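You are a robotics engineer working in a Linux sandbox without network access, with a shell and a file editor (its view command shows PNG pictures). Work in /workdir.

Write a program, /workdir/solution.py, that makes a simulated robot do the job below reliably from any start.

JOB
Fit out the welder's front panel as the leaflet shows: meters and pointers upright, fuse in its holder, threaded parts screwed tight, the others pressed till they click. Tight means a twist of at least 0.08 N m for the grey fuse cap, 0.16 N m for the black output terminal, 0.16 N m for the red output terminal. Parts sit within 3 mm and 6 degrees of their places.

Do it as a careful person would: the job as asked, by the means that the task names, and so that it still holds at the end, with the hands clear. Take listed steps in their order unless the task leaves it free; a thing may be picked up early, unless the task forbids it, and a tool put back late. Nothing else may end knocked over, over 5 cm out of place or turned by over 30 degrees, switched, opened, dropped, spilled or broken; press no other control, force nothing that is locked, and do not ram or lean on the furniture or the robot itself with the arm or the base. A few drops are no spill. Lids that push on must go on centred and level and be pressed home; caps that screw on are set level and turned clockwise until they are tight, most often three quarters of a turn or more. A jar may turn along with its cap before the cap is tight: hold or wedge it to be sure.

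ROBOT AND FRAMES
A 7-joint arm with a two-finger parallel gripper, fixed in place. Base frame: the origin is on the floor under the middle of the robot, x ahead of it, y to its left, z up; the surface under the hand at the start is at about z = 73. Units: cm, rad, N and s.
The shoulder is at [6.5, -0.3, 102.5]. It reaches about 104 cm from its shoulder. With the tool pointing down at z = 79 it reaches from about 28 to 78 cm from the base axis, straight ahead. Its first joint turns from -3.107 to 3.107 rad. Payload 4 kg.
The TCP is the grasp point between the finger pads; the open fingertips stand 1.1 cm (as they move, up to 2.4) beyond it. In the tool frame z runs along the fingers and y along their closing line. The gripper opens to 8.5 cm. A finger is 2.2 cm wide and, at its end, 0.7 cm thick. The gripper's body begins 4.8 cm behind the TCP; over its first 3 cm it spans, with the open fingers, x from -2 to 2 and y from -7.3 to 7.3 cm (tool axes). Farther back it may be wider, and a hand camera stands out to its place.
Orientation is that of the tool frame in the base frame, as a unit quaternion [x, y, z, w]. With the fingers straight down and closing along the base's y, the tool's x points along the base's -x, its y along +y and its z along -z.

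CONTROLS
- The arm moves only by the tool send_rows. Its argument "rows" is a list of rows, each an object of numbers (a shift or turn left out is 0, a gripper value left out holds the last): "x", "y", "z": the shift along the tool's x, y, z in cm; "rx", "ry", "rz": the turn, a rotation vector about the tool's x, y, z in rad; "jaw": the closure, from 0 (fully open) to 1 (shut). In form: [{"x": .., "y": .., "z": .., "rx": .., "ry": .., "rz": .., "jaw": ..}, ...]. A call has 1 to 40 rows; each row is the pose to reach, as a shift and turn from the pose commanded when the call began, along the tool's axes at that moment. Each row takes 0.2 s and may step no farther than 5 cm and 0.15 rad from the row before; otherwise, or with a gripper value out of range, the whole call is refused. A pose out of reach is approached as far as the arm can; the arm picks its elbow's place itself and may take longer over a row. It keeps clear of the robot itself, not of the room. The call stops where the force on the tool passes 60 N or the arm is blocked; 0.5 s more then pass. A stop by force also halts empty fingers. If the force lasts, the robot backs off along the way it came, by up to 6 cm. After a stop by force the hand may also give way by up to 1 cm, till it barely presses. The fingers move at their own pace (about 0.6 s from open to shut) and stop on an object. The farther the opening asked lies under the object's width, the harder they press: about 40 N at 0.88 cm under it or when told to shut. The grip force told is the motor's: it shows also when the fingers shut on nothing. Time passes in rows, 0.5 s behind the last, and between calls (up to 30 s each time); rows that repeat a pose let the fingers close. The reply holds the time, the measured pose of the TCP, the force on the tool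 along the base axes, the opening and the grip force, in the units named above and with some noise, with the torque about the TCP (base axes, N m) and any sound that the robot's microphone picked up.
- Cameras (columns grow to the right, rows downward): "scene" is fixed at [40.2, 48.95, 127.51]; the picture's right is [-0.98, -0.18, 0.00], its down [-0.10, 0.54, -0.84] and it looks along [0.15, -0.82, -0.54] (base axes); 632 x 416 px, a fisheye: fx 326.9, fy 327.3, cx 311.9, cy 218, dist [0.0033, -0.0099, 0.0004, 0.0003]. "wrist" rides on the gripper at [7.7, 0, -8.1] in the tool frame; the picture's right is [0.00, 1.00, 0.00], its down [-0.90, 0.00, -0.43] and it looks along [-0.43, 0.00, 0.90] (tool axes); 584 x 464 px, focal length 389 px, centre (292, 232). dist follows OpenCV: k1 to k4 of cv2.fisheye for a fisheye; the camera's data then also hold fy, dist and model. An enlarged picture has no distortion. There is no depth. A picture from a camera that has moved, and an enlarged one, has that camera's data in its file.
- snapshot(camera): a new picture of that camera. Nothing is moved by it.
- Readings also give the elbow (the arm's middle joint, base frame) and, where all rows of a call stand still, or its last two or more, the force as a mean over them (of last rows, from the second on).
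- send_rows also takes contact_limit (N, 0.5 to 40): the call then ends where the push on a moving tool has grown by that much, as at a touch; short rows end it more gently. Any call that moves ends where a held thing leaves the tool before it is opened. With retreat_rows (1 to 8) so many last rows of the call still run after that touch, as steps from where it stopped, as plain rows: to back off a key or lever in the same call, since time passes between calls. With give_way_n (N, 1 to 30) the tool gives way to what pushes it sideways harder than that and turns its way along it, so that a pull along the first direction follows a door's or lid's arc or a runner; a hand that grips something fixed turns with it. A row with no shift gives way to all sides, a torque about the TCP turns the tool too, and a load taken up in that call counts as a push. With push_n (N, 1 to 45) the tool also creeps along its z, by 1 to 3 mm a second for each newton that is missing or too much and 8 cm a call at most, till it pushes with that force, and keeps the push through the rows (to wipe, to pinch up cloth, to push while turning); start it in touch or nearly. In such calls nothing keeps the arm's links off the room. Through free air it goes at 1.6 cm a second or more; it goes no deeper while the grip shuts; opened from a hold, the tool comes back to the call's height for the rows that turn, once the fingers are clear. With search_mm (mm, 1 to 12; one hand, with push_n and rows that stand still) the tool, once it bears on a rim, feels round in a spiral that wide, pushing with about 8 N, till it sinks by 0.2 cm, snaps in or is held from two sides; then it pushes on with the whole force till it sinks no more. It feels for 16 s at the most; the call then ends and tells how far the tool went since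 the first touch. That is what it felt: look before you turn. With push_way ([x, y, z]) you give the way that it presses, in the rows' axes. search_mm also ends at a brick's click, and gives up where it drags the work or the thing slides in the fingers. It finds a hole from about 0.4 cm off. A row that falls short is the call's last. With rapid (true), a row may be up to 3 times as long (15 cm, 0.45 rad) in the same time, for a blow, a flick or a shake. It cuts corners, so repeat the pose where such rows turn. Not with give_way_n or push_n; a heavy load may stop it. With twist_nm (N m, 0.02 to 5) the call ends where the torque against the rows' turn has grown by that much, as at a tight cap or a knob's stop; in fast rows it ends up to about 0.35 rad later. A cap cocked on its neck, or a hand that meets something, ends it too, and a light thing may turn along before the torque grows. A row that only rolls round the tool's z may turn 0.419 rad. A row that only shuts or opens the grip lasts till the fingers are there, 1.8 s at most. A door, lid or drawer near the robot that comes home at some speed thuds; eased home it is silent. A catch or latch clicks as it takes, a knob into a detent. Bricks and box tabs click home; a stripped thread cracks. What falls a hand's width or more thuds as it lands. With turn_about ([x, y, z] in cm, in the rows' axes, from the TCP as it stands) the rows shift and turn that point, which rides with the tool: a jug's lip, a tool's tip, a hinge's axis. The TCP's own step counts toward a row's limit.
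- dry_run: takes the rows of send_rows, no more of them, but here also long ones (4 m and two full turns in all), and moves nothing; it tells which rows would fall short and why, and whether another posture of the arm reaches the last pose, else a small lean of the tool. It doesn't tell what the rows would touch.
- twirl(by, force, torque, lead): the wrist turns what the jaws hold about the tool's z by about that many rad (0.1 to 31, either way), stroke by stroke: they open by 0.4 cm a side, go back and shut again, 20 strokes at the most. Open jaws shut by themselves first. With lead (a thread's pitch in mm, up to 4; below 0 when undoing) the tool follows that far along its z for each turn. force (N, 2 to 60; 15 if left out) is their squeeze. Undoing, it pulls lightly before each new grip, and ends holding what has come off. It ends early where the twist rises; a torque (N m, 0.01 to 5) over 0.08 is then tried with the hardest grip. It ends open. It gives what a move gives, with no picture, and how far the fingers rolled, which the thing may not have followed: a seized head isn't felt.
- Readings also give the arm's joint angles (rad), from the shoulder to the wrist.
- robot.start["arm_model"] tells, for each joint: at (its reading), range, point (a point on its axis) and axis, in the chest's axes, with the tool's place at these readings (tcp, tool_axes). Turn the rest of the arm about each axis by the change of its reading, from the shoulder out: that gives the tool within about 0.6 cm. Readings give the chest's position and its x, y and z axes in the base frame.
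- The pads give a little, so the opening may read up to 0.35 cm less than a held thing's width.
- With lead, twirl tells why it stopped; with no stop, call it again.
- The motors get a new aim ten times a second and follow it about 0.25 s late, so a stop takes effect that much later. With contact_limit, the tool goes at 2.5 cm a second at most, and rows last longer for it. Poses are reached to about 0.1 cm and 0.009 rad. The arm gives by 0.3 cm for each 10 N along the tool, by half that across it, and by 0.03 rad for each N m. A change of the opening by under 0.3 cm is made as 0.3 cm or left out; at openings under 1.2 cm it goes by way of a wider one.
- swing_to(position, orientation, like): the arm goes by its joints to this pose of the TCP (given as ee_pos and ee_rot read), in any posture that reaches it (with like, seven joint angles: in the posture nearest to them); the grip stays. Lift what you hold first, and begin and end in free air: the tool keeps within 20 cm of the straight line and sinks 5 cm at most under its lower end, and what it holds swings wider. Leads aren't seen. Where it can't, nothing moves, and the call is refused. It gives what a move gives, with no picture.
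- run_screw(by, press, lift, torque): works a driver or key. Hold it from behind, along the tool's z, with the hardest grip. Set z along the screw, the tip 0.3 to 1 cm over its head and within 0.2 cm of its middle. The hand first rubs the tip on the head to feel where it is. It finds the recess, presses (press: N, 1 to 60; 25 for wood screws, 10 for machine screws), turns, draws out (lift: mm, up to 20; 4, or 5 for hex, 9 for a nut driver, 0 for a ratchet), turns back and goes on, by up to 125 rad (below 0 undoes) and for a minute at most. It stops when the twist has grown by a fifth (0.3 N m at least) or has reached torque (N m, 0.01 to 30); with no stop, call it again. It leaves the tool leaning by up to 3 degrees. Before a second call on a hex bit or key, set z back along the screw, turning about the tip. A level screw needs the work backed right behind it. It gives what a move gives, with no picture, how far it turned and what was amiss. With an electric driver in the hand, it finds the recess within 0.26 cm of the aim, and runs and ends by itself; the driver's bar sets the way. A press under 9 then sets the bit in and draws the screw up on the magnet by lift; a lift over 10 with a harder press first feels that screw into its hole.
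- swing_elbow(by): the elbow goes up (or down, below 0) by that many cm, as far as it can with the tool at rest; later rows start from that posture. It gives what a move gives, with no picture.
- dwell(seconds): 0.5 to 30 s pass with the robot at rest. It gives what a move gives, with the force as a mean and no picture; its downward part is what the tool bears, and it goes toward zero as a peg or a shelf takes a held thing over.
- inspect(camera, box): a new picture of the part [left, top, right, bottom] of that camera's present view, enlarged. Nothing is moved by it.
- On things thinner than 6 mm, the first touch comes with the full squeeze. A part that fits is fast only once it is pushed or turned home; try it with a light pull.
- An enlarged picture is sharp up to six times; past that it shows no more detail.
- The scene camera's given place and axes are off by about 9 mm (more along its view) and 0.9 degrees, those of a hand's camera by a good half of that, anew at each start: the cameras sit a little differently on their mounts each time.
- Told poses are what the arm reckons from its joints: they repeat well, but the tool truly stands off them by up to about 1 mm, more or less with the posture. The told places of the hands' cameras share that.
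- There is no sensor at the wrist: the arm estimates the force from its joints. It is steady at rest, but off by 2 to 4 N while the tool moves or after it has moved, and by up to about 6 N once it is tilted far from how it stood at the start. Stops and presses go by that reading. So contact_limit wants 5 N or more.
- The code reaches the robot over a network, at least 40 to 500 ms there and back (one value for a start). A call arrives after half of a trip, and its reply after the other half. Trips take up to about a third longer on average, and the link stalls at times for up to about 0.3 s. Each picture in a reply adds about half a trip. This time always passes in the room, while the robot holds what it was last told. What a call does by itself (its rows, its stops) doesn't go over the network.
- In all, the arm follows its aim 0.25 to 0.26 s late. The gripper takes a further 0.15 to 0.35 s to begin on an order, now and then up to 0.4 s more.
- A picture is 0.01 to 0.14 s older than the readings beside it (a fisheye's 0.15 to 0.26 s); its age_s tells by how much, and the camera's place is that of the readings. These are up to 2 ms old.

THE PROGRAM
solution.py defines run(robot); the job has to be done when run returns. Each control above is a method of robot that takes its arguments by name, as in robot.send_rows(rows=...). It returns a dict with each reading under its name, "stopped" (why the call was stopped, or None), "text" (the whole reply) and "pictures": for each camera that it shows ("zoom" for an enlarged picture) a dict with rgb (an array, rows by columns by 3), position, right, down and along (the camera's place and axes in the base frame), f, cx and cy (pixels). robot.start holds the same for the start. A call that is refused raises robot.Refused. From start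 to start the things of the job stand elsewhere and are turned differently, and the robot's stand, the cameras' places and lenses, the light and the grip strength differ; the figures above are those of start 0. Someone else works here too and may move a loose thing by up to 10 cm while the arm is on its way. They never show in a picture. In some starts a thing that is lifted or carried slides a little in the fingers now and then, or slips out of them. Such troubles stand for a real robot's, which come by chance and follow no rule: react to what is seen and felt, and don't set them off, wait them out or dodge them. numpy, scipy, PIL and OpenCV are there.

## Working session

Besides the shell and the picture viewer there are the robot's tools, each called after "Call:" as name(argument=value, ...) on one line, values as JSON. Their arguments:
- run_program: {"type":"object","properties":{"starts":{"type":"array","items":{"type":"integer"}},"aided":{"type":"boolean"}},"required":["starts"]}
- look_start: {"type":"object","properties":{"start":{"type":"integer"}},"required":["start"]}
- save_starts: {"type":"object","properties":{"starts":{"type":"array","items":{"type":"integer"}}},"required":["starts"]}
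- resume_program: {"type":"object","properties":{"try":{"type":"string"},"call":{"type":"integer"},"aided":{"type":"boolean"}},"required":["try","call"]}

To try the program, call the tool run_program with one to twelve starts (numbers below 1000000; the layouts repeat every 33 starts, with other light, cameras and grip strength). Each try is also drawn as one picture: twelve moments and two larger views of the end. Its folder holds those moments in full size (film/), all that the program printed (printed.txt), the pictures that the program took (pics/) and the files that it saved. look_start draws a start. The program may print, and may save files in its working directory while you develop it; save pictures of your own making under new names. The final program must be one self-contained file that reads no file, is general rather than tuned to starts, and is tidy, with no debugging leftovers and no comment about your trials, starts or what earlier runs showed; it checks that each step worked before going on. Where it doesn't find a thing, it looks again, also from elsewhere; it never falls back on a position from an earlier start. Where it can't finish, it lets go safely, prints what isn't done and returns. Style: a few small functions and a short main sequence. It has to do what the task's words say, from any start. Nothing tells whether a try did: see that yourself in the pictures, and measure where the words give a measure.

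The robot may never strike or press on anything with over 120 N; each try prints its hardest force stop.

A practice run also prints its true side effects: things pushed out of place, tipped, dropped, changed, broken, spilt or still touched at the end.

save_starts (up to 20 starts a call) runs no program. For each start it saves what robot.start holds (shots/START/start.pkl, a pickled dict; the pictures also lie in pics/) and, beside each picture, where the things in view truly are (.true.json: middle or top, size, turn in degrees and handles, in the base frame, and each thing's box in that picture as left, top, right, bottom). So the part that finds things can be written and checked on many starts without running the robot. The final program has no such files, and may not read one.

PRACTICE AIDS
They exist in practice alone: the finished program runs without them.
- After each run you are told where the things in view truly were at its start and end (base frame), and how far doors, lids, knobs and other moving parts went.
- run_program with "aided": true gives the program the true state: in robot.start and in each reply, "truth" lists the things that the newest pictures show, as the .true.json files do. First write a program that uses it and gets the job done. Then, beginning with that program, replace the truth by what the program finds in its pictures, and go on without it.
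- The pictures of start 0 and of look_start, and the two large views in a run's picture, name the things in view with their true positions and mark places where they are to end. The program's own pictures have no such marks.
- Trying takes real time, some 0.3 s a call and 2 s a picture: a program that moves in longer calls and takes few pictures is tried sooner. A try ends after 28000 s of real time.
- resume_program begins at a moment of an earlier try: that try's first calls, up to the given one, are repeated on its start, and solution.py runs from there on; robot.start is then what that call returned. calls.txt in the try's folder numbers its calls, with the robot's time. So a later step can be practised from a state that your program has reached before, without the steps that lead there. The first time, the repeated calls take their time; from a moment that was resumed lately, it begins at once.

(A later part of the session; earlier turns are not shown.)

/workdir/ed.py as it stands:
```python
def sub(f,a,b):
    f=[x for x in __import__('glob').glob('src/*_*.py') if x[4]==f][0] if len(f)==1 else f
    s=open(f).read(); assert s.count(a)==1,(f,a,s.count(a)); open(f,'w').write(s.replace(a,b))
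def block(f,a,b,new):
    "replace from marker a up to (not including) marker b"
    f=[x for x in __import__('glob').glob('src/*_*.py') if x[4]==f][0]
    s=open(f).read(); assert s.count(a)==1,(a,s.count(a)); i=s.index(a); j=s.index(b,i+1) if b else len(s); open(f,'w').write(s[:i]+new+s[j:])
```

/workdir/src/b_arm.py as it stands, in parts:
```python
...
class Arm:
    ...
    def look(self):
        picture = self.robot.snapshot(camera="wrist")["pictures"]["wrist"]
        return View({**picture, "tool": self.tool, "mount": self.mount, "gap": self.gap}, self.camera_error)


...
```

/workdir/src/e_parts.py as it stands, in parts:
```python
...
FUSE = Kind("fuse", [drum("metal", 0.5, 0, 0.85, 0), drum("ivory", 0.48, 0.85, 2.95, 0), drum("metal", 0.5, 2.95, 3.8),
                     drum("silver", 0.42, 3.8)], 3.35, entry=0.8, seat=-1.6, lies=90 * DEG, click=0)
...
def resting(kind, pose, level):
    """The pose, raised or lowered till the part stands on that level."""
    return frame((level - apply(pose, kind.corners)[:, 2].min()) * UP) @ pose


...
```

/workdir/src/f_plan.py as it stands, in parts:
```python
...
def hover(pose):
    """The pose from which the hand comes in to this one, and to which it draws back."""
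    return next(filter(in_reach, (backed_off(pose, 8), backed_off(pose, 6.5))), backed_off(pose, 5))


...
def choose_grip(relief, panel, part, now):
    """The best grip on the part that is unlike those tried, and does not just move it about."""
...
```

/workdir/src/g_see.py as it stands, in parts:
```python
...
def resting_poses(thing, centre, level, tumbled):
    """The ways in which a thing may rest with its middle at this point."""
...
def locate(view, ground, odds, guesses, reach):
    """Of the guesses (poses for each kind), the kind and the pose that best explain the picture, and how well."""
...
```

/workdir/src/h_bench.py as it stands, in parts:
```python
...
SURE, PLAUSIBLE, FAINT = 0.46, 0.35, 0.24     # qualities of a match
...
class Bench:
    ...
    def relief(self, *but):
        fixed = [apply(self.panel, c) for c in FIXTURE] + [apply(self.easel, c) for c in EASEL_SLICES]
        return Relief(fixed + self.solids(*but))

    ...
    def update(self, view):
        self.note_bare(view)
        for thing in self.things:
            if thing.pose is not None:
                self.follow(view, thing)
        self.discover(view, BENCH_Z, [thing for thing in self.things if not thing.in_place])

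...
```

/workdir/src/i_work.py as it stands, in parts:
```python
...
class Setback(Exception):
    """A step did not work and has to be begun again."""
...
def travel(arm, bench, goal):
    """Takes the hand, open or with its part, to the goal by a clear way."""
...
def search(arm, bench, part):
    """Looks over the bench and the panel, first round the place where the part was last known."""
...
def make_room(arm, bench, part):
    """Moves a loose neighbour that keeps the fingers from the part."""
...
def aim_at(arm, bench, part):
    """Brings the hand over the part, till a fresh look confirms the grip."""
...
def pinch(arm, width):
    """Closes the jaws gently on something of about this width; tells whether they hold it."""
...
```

```bash
cd /workdir && export OMP_NUM_THREADS=1 && cat > e.py <<'EOF'
from ed import *
block('h','''
        def best(tumbled''','        if kind is FUSE and pose','''        _, pose, quality = locate(view, ground, self.odds, {kind: [resting(kind, thing.pose, level)]}, 0.4)
        if thing.dropped or quality < SURE + 0.1:
            _, other, rival = locate(view, ground, self.odds, {kind: list(resting_poses(thing, centre, level, True))}, 1.0)
            if rival > max(quality + (0.03 if thing.dropped else 0.1), PLAUSIBLE):
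                pose, quality = other, rival
''')
block('i','def aim_at(','def pinch(','''def aim_at(arm, bench, part):
    """Brings the hand over the part, till a fresh look confirms the grip."""
    aimed = None
    for attempt in range(8):
        if part.pose is None:
            search(arm, bench, part)
            aimed = None
        grip = choose_grip(bench.relief(part), bench.panel, part, arm.pose)
        if grip is None:
            make_room(arm, bench, part)
            aimed = None
            continue
        part.pose = grip.taken
        if aimed and np.linalg.norm((hover(grip.pose) - arm.pose) * [1, 1, 1, 4, 20]) < 2.5:
            return grip
        if aimed and attempt > 1:
            part.tried.append(aimed.pose)
        travel(arm, bench, hover(grip.pose))
        bench.update(arm.look())
        aimed = grip
    raise Setback("it does not stay in view")


''')
EOF
python e.py; (python t40.py 0 > a.log 2>&1 & python t40.py 1 > b.log 2>&1; wait; cat a.log b.log | sort | cut -c5- | sed 's/easel.*n1/n1/' | grep -v '\[\]'); cat dev/drop.py
```

```text
start20 21s n15 q0.52/0.75 ['MISS fuse']
start24 17s n15 q0.43/0.72 ['axis green pilot light 91 q0.43']
start21 16s n15 q0.55/0.73 ['axis red pilot light 81 q0.56']
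start16 22s n15 q0.43/0.69 ['axis yellow pilot light 62 q0.55']
start20 24s n15 q0.51/0.73 ['MISS fuse']
start24 26s n15 q0.43/0.72 ['axis green pilot light 87 q0.43']


_take = take
_rng = np.random.default_rng()
def take(arm, bench, part):
    _take(arm, bench, part)
    if getattr(part, 'tested', False) or arm.end_tilt is not None: return
    part.tested = True
    lift(arm)
    spots = bench.spots(part)
    spot = min(spots, key=lambda s: abs(radius(s) - 55) + 0.15 * np.linalg.norm(s[:2] - arm.pose[:2]) + _rng.uniform(0, 3))
    side = _rng.choice([-1, 1])
    travel(arm, bench, tool_pose(spot + 9 * UP, bearing(spot) + side * 1.1, _rng.uniform(25, 60) * DEG))
    arm.set_gap(WIDEST); arm.wait(); arm.wait()
    T = [t for t in arm.reply.get('truth', []) if TRUE_NAME.get(t['name'], t['name']) == part.kind.name]
    print('DROPPED', part.kind.name, [(t['centre'], t['tilt']) for t in T])
    check_hold(arm)
_work_on = work_on
def work_on(arm, bench, part):
    try:
        if not _work_on(arm, bench, part): print('GAVE UP', part.kind.name)
    except Missing as m:
        print('GAVE UP', m)
    return True
```

```bash
cd /workdir && ls && cat build.sh && wc -l src/*
```

```text
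__pycache__
a.log
b.log
ba.py
build.sh
col.pkl
dev
dl.py
e.py
ed.py
explib.py
fix1.npy
hard.pkl
ims.pkl
lab.py
pan.py
pan0.pkl
pics
q.py
q1.log
q1.pkl
q2.log
q2.pkl
q3.log
q3.pkl
res0.pkl
res1.pkl
runs
seeds.pkl
sh.py
sheet.py
shots
side.py
slides.py
sol_017.py
sol_019.py
sol_025.py
solution.py
src
src_bak6
start0
t1.py
t10.py
t11.py
t12.py
t13.py
t14.py
t15.py
t16.py
t17.py
t18.py
t19.py
t2.py
t20.py
t21.py
t22.py
t23.py
t24.py
t25.py
t26.py
t27.py
t28.py
t29.py
t3.py
t30.py
t31.py
t32.py
t33.py
t34.py
t35.py
t36.py
t37.py
t38.py
t39.py
t4.py
t40.py
t41.py
t42.py
t43.py
t43.sh
t44.py
t45.py
t46.py
t47.py
t48.py
t5.py
t6.py
t7.py
t8.py
t9.py
tr.py
tumbled.pkl
view
vis.py
#!/bin/bash
# build.sh [dev modules...]  : src/*.py + dev/NAME.py ... -> solution.py
cd /workdir; cat src/*_*.py > solution.py; for m in "$@"; do cat dev/$m.py >> solution.py; done
python3 -m py_compile solution.py && wc -l solution.py
   59 src/a_head.py
  139 src/b_arm.py
   57 src/c_view.py
   80 src/d_panel.py
  157 src/e_parts.py
  243 src/f_plan.py
  251 src/g_see.py
  136 src/h_bench.py
  257 src/i_work.py
   75 src/j_main.py
 1454 total
```

```bash
cd /workdir && cat src/a_head.py src/b_arm.py src/c_view.py src/d_panel.py
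```

```text
"""Fits out the welder's front panel in the order of its leaflet.

Lengths are in cm and angles in radians. A tool pose is (x, y, z, yaw, tilt): yaw is the
heading of the tool's x (the camera's side), and a positive tilt leans the fingers that way.
A part's own frame has its foot at the origin, z along its axis and y along its pointer.
"""
from contextlib import suppress
from dataclasses import dataclass, field, replace
from functools import lru_cache
from itertools import product

import cv2
import numpy as np
from scipy.fft import irfft2, next_fast_len, rfft2
from scipy.ndimage import gaussian_filter
from scipy.optimize import least_squares
from scipy.spatial.transform import Rotation
from scipy.stats import theilslopes

UP = np.array([0.0, 0.0, 1.0])
DEG = np.pi / 180


def wrap(angle, period=2 * np.pi):
    return (angle + period / 2) % period - period / 2


def unit(v):
    return v / np.maximum(np.linalg.norm(v, axis=-1, keepdims=True), 1e-9)


def heading(v):
    return np.arctan2(v[1], v[0])


def rotation(vector):
    return cv2.Rodrigues(np.asarray(vector, float))[0]


def frame(origin=(0, 0, 0), yaw=0.0, pitch=0.0, spin=0.0):
    """The 4x4 pose that is turned about z, then y, then z again."""
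    pose = np.eye(4)
    pose[:3, :3] = rotation(yaw * UP) @ rotation([0, pitch, 0]) @ rotation(spin * UP)
    pose[:3, 3] = origin
    return pose


def nudged(pose, change):
    """The pose after a shift and a turn (six numbers) along its own axes."""
    step = frame(change[:3])
    step[:3, :3] = rotation(change[3:6])
    return pose @ step


def apply(pose, points):
    return np.asarray(points, float) @ pose[:3, :3].T + pose[:3, 3]


inverse = np.linalg.inv


# ---------------------------------------------------------------- the arm

SHOULDER = np.array([6.0, 0.0, 102.5])
UPPER_ARM, FOREARM, HAND = 42.1, 31.4, 30.95
CAMERA = np.array([7.7, 0.0, -8.1])
CAMERA_LEAN = 25.5 * DEG
WIDEST = 8.5


def tool_frame(pose):
    return frame(pose[:3], pose[3], np.pi - pose[4], np.pi)


def bearing(point):
    return heading(np.asarray(point[:2]) - SHOULDER[:2])


def radius(point):
    return np.linalg.norm(np.asarray(point[:2]) - SHOULDER[:2])


def around(way, r, z):
    return np.r_[SHOULDER[:2] + r * np.array([np.cos(way), np.sin(way)]), z]


def raised(pose, height):
    return pose + np.r_[height * UP, 0, 0]


def tip_length(gap):
    """How far the fingertips stand beyond the TCP at this opening."""
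    return min(np.sqrt(5.71 ** 2 - (gap / 2 - 0.49) ** 2) - 3.25, 2.4)


def tool_pose(point, yaw, tilt=0.0):
    """A pose whose yaw lies within half a turn of the wrist's middle."""
    return np.r_[point[:3], bearing(point) + wrap(yaw - bearing(point)), tilt]


def between(start, end, step=4.0):
    """Poses from start to end, each within one row's step of the last."""
    change = end - start
    count = max(np.linalg.norm(change[:3]) / step, np.abs(change[3:]).sum() / 0.13, 1)
    return np.linspace(start, end, int(np.ceil(count)) + 1)[1:]


class Arm:
    """Moves the tool, and keeps track of its commanded and its measured pose."""

    def __init__(self, robot):
        self.robot = robot
        self.camera_error = np.zeros(7)
        # What is held: the part, its pose in the tool, its width and the tilt at which it can be set down.
        self.part = self.hold = self.width = self.end_tilt = None
        self.note(robot.start)
        told = robot.start["pictures"]["wrist"]
        camera = frame(told["position"])
        camera[:3, :3] = Rotation.from_matrix(np.column_stack([told["right"], told["down"], told["along"]])).as_matrix()
        self.mount = inverse(self.tool) @ camera

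    def note(self, reply, aimed=None):
        self.reply = reply
        self.gap = reply["finger_gap"]
        self.tool = frame(reply["ee_pos"])
        self.tool[:3, :3] = Rotation.from_quat(reply["ee_rot"]).as_matrix()
        self.aim = self.tool
        if aimed is not None and not reply["stopped"]:
            miss = inverse(aimed) @ self.tool
            if np.linalg.norm(miss[:3, 3]) < 0.5:
                self.aim = nudged(aimed, 0.25 * self.twist(miss))
        near = bearing(self.tool[:3, 3]) + reply["joint angles"][4] + reply["joint angles"][6]
        yaw = near + wrap(heading(self.tool[:3, 1]) + np.pi / 2 - near)
        self.pose = np.r_[self.tool[:3, 3], yaw, np.arctan2(self.tool[2, 0], -self.tool[2, 2])]
        return reply

    @staticmethod
    def twist(pose):
        return np.r_[pose[:3, 3], Rotation.from_matrix(pose[:3, :3]).as_rotvec()]

    def follow(self, poses, gap=None, **options):
        """Runs through the poses; tells whether it got to the last."""
        for first in range(0, len(poses), 38):
            frames = [tool_frame(pose) for pose in poses[first:first + 38]]
            rows = [dict(zip(("x", "y", "z", "rx", "ry", "rz"), self.twist(inverse(self.aim) @ f).tolist()))
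                    for f in frames]
            if gap is not None:
                rows[0]["jaw"] = 1 - min(gap / WIDEST, 1)
            if self.note(self.robot.send_rows(rows=rows, **options), frames[-1])["stopped"]:
                return False
        return np.linalg.norm(self.pose[:3] - poses[-1][:3]) < 0.6

    def move(self, *goals, step=4.0, **options):
        starts = (self.pose,) + goals[:-1]
        return self.follow(np.vstack([between(a, b, step) for a, b in zip(starts, goals)]), **options)

    def set_gap(self, gap):
        for _ in range(3):
            if not self.note(self.robot.send_rows(rows=[{"jaw": 1 - min(gap / WIDEST, 1)}]), self.aim)["stopped"]:
                return

    def wait(self):
        self.note(self.robot.dwell(seconds=0.5), self.aim)

    def straighten(self):
        """Takes the empty hand high over the bench and swings the arm into its natural posture, if it finds a way."""
        first = bearing(self.pose)
        self.move(raised(self.pose, np.clip(102 - self.pose[2], 0, 15)))
        self.move(np.r_[around(first, 48, 108), self.pose[3], 0], gap=WIDEST)
        for way in (first, 0.6 * first, first - 0.4, first + 0.4):
            pose = tool_pose(around(way, 48, 108), way)
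            turn = Rotation.from_matrix(tool_frame(pose)[:3, :3]).as_quat()
            with suppress(self.robot.Refused):
                return self.note(self.robot.swing_to(position=pose[:3].tolist(), orientation=turn.tolist(),
                                                     like=[float(way), 0.5, 0.0, 1.4, 0.0, 1.1, 0.0]))

    def relax(self):
        """Undoes a wrist that has flipped over or an elbow that has sunk."""
        if self.reply["joint angles"][5] < 0 or abs(self.reply["joint angles"][4]) > 2.2:
            self.straighten()
        if abs(self.reply["joint angles"][2]) > 0.4:
            self.note(self.robot.swing_elbow(by=30), self.aim)

    def press(self, force, search):
        """Feels for the hole and pushes straight down; tells whether a catch was heard."""
        way = (-self.tool[2, :3]).tolist()
        return "snap" in self.note(self.robot.send_rows(rows=[{}] * 2, push_n=force, search_mm=search, push_way=way))["text"]

    def look(self):
        picture = self.robot.snapshot(camera="wrist")["pictures"]["wrist"]
        return View({**picture, "tool": self.tool, "mount": self.mount, "gap": self.gap}, self.camera_error)


def viewpoint(target, distance, yaw, tilt=CAMERA_LEAN):
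    """The tool pose from which the camera has the target in the middle of its picture."""
    along = np.array([-np.sin(CAMERA_LEAN), 0, np.cos(CAMERA_LEAN)])
    turn = tool_frame([0, 0, 0, yaw, tilt])[:3, :3]
    return tool_pose(target - turn @ (CAMERA + distance * along), yaw, tilt)


# ---------------------------------------------------------------- pictures

class View:
    """A picture of the wrist camera, placed by the tool's pose and the camera's corrected mount."""

    def __init__(self, picture, error):
        self.picture, self.rgb, self.tool = picture, picture["rgb"], picture["tool"]
        self.pose = nudged(self.tool @ picture["mount"], error)
        self.eye = self.pose[:3, 3]
        self.focus = picture["f"] * (1 + error[6])
        self.centre = np.array([picture["cx"], picture["cy"]]) - 0.5

    def project(self, points):
        seen = (points - self.eye) @ self.pose[:3, :3]
        return seen[..., :2] / np.maximum(seen[..., 2:], 0.1) * self.focus + self.centre

    def depth(self, points):
        return (points - self.eye) @ self.pose[:3, 2]

    def rays(self, pixels):
        flat = (np.asarray(pixels, float) - self.centre) / self.focus
        return np.concatenate([flat, np.ones_like(flat[..., :1])], -1) @ self.pose[:3, :3].T

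    def on_level(self, pixels, z):
        rays = self.rays(pixels)
        return self.eye + rays * (z - self.eye[2]) / np.minimum(rays[..., 2:], -1e-3)

    def cover(self, image, corners, value):
        """Paints a convex solid into the image, as far as it lies before the camera."""
        depth = self.depth(corners) - 1
        front = depth > 0
        share = depth[front, None] / (depth[front, None] - depth[~front])
        cuts = corners[front, None] + share[..., None] * (corners[~front] - corners[front, None])
        return fill(image, self.project(np.vstack([corners[front], cuts.reshape(-1, 3)])), value) if front.any() else image

    def blank(self, value=0):
        return np.full(self.rgb.shape[:2], value, np.uint8)

    def inside(self, pixels, margin=0):
        return ((pixels >= margin) & (pixels <= np.array(self.rgb.shape[1::-1]) - 1 - margin)).all(-1)


def fill(image, pixels, value, line=cv2.LINE_8):
    return cv2.fillConvexPoly(image, cv2.convexHull(np.rint(pixels * 16).astype(np.int32)), value, line, 4)


def sample(image, pixels, border=cv2.BORDER_CONSTANT):
    """The image's values at a two-dimensional array of pixel places."""
    return cv2.remap(image, pixels.astype(np.float32), None, cv2.INTER_LINEAR, borderMode=border)


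def grid(half_x, half_y, step):
    x, y = np.meshgrid(np.arange(-round(half_x / step), round(half_x / step) + 1) * step,
                       np.arange(-round(half_y / step), round(half_y / step) + 1) * step)
    return np.dstack([x, y, 0 * x])


# ---------------------------------------------------------------- the panel

BENCH_Z, PANEL_RISE = 73.0, 4.0
# The white print on the panel: middle of the ink (x to the right, y up) and half its size.
WORDS = [(0.02, 12.66, 5.05, 0.4), (-4.57, 2.665, 1.15, 0.25), (-0.06, 2.675, 0.75, 0.25),
         (4.5, 2.66, 1.15, 0.25), (-6.8, -2.985, 1.95, 0.25), (-0.04, -3.665, 1.55, 0.25),
         (6.76, -2.96, 1.95, 0.25), (-6.43, -8.045, 1.1, 0.25), (0.0, -8.325, 0.9, 0.25),
         (6.32, -8.125, 1.35, 0.25), (-1.925, -10.71, 0.45, 0.2), (1.875, -11.0, 0.5, 0.5)]
TICKS = [(x + r * np.sin(a), -1.2 + r * np.cos(a), 0.15, 0.15)
         for x, r in ((-6.8, 1.672), (0.0, 2.365), (6.8, 1.672)) for a in np.arange(-120, 121, 30) * DEG]
MARKS = np.array(WORDS + TICKS)


def spot_panel(view, yaws):
    """The panel's rough pose in a picture, from the pattern of its print. It may seem nearer or farther than it is."""
    cells = grid(9, 13.5, 0.25)
    pattern = sum((np.abs(cells[..., :2] - m[:2]) <= m[2:]).all(-1) * (1.0 if m[2] > 0.2 else 0.5) for m in MARKS)
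    pattern = cv2.GaussianBlur(pattern.astype(np.float32), (0, 0), 0.8)
    ink = cv2.morphologyEx(view.rgb.min(2), cv2.MORPH_TOPHAT, np.ones((9, 9), np.uint8))
    ink = cv2.GaussianBlur(np.sqrt(ink, dtype=np.float32), (0, 0), 1.0)
    area, best = grid(42, 42, 0.25), (0.0, None)
    for yaw, nearer in product(yaws, (0, -2, 2)):
        points = apply(frame(view.on_level(view.centre, BENCH_Z + PANEL_RISE + nearer), yaw), area)
        seen = sample(ink, view.project(points))
        seen[::2, ::2] += 0.5
        _, score, _, (x, y) = cv2.minMaxLoc(cv2.matchTemplate(seen, pattern, cv2.TM_CCOEFF_NORMED))
        if score > best[0]:
            best = (score, frame(points[y + pattern.shape[0] // 2, x + pattern.shape[1] // 2], yaw))
    return best[1]


def read_marks(view, panel):
    """The marks that show clearly near where they are expected: their panel points and pixels."""
    grey, points, pixels = view.rgb.mean(2, dtype=np.float32), [], []
    for x, y, half_x, half_y in MARKS:
        cells = grid(half_x + 0.28, half_y + 0.28, 0.03) + [x, y, 0]
        places = view.project(apply(panel, cells))
        patch = sample(grey, places)
        rim = np.r_[patch[0], patch[-1], patch[:, 0], patch[:, -1]]
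        patch, rim = patch - np.median(rim), rim - np.median(rim)
        if view.inside(places).all() and patch.max() > max(20, 3 * np.percentile(np.abs(rim), 97)):
            ink = np.clip(patch - 0.2 * patch.max(), 0, None)
            points.append([x, y, 0])
            pixels.append(view.project(apply(panel, np.tensordot(ink, cells, 2) / ink.sum())))
    return np.reshape(points, (-1, 3)), np.reshape(pixels, (-1, 2))


def match_panel(view, panel):
    """The panel's pose fitted to its marks in one picture, with those marks; None if too few agree."""
    for _ in range(3):
        points, pixels = read_marks(view, panel)
        if len(points) < 10:
            return None
        fit, good = cv2.estimateAffinePartial2D(points[:, :2].copy(), view.on_level(pixels, panel[2, 3])[:, :2].copy(),
                                                ransacReprojThreshold=0.15)
        middle = view.eye + (np.r_[fit[:, 2], panel[2, 3]] - view.eye) / np.linalg.norm(fit[:, 0])
        panel, good = frame(middle, heading(fit[:, 0])), good.ravel() > 0
    return (panel, points[good], pixels[good]) if good.sum() >= max(10, 0.7 * len(good)) else None


def find_panel(view, yaws):
    rough = spot_panel(view, yaws)
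    return None if rough is None else match_panel(view, rough)


def calibrate(sightings):
    """The camera's mounting error and the panel's pose that explain all sightings together."""
    seen = sightings[0][1]
    first = frame((*seen[:2, 3], BENCH_Z + PANEL_RISE), heading(seen[:3, 0]))

    def misses(x):
        panel = nudged(first, np.r_[x[7:10], 0, 0, x[10]])
        errors = [(View(view.picture, x[:7]).project(apply(panel, points)) - pixels).ravel()
                  for view, _, points, pixels in sightings]
        return np.concatenate(errors + [x[:7] / [1, 1, 1, 0.02, 0.02, 0.02, 0.001], x[9:10] / 0.05])

    x = least_squares(misses, np.zeros(11), loss="soft_l1", f_scale=0.5, x_scale="jac").x
    return x[:7], nudged(first, np.r_[x[7:10], 0, 0, x[10]])
```

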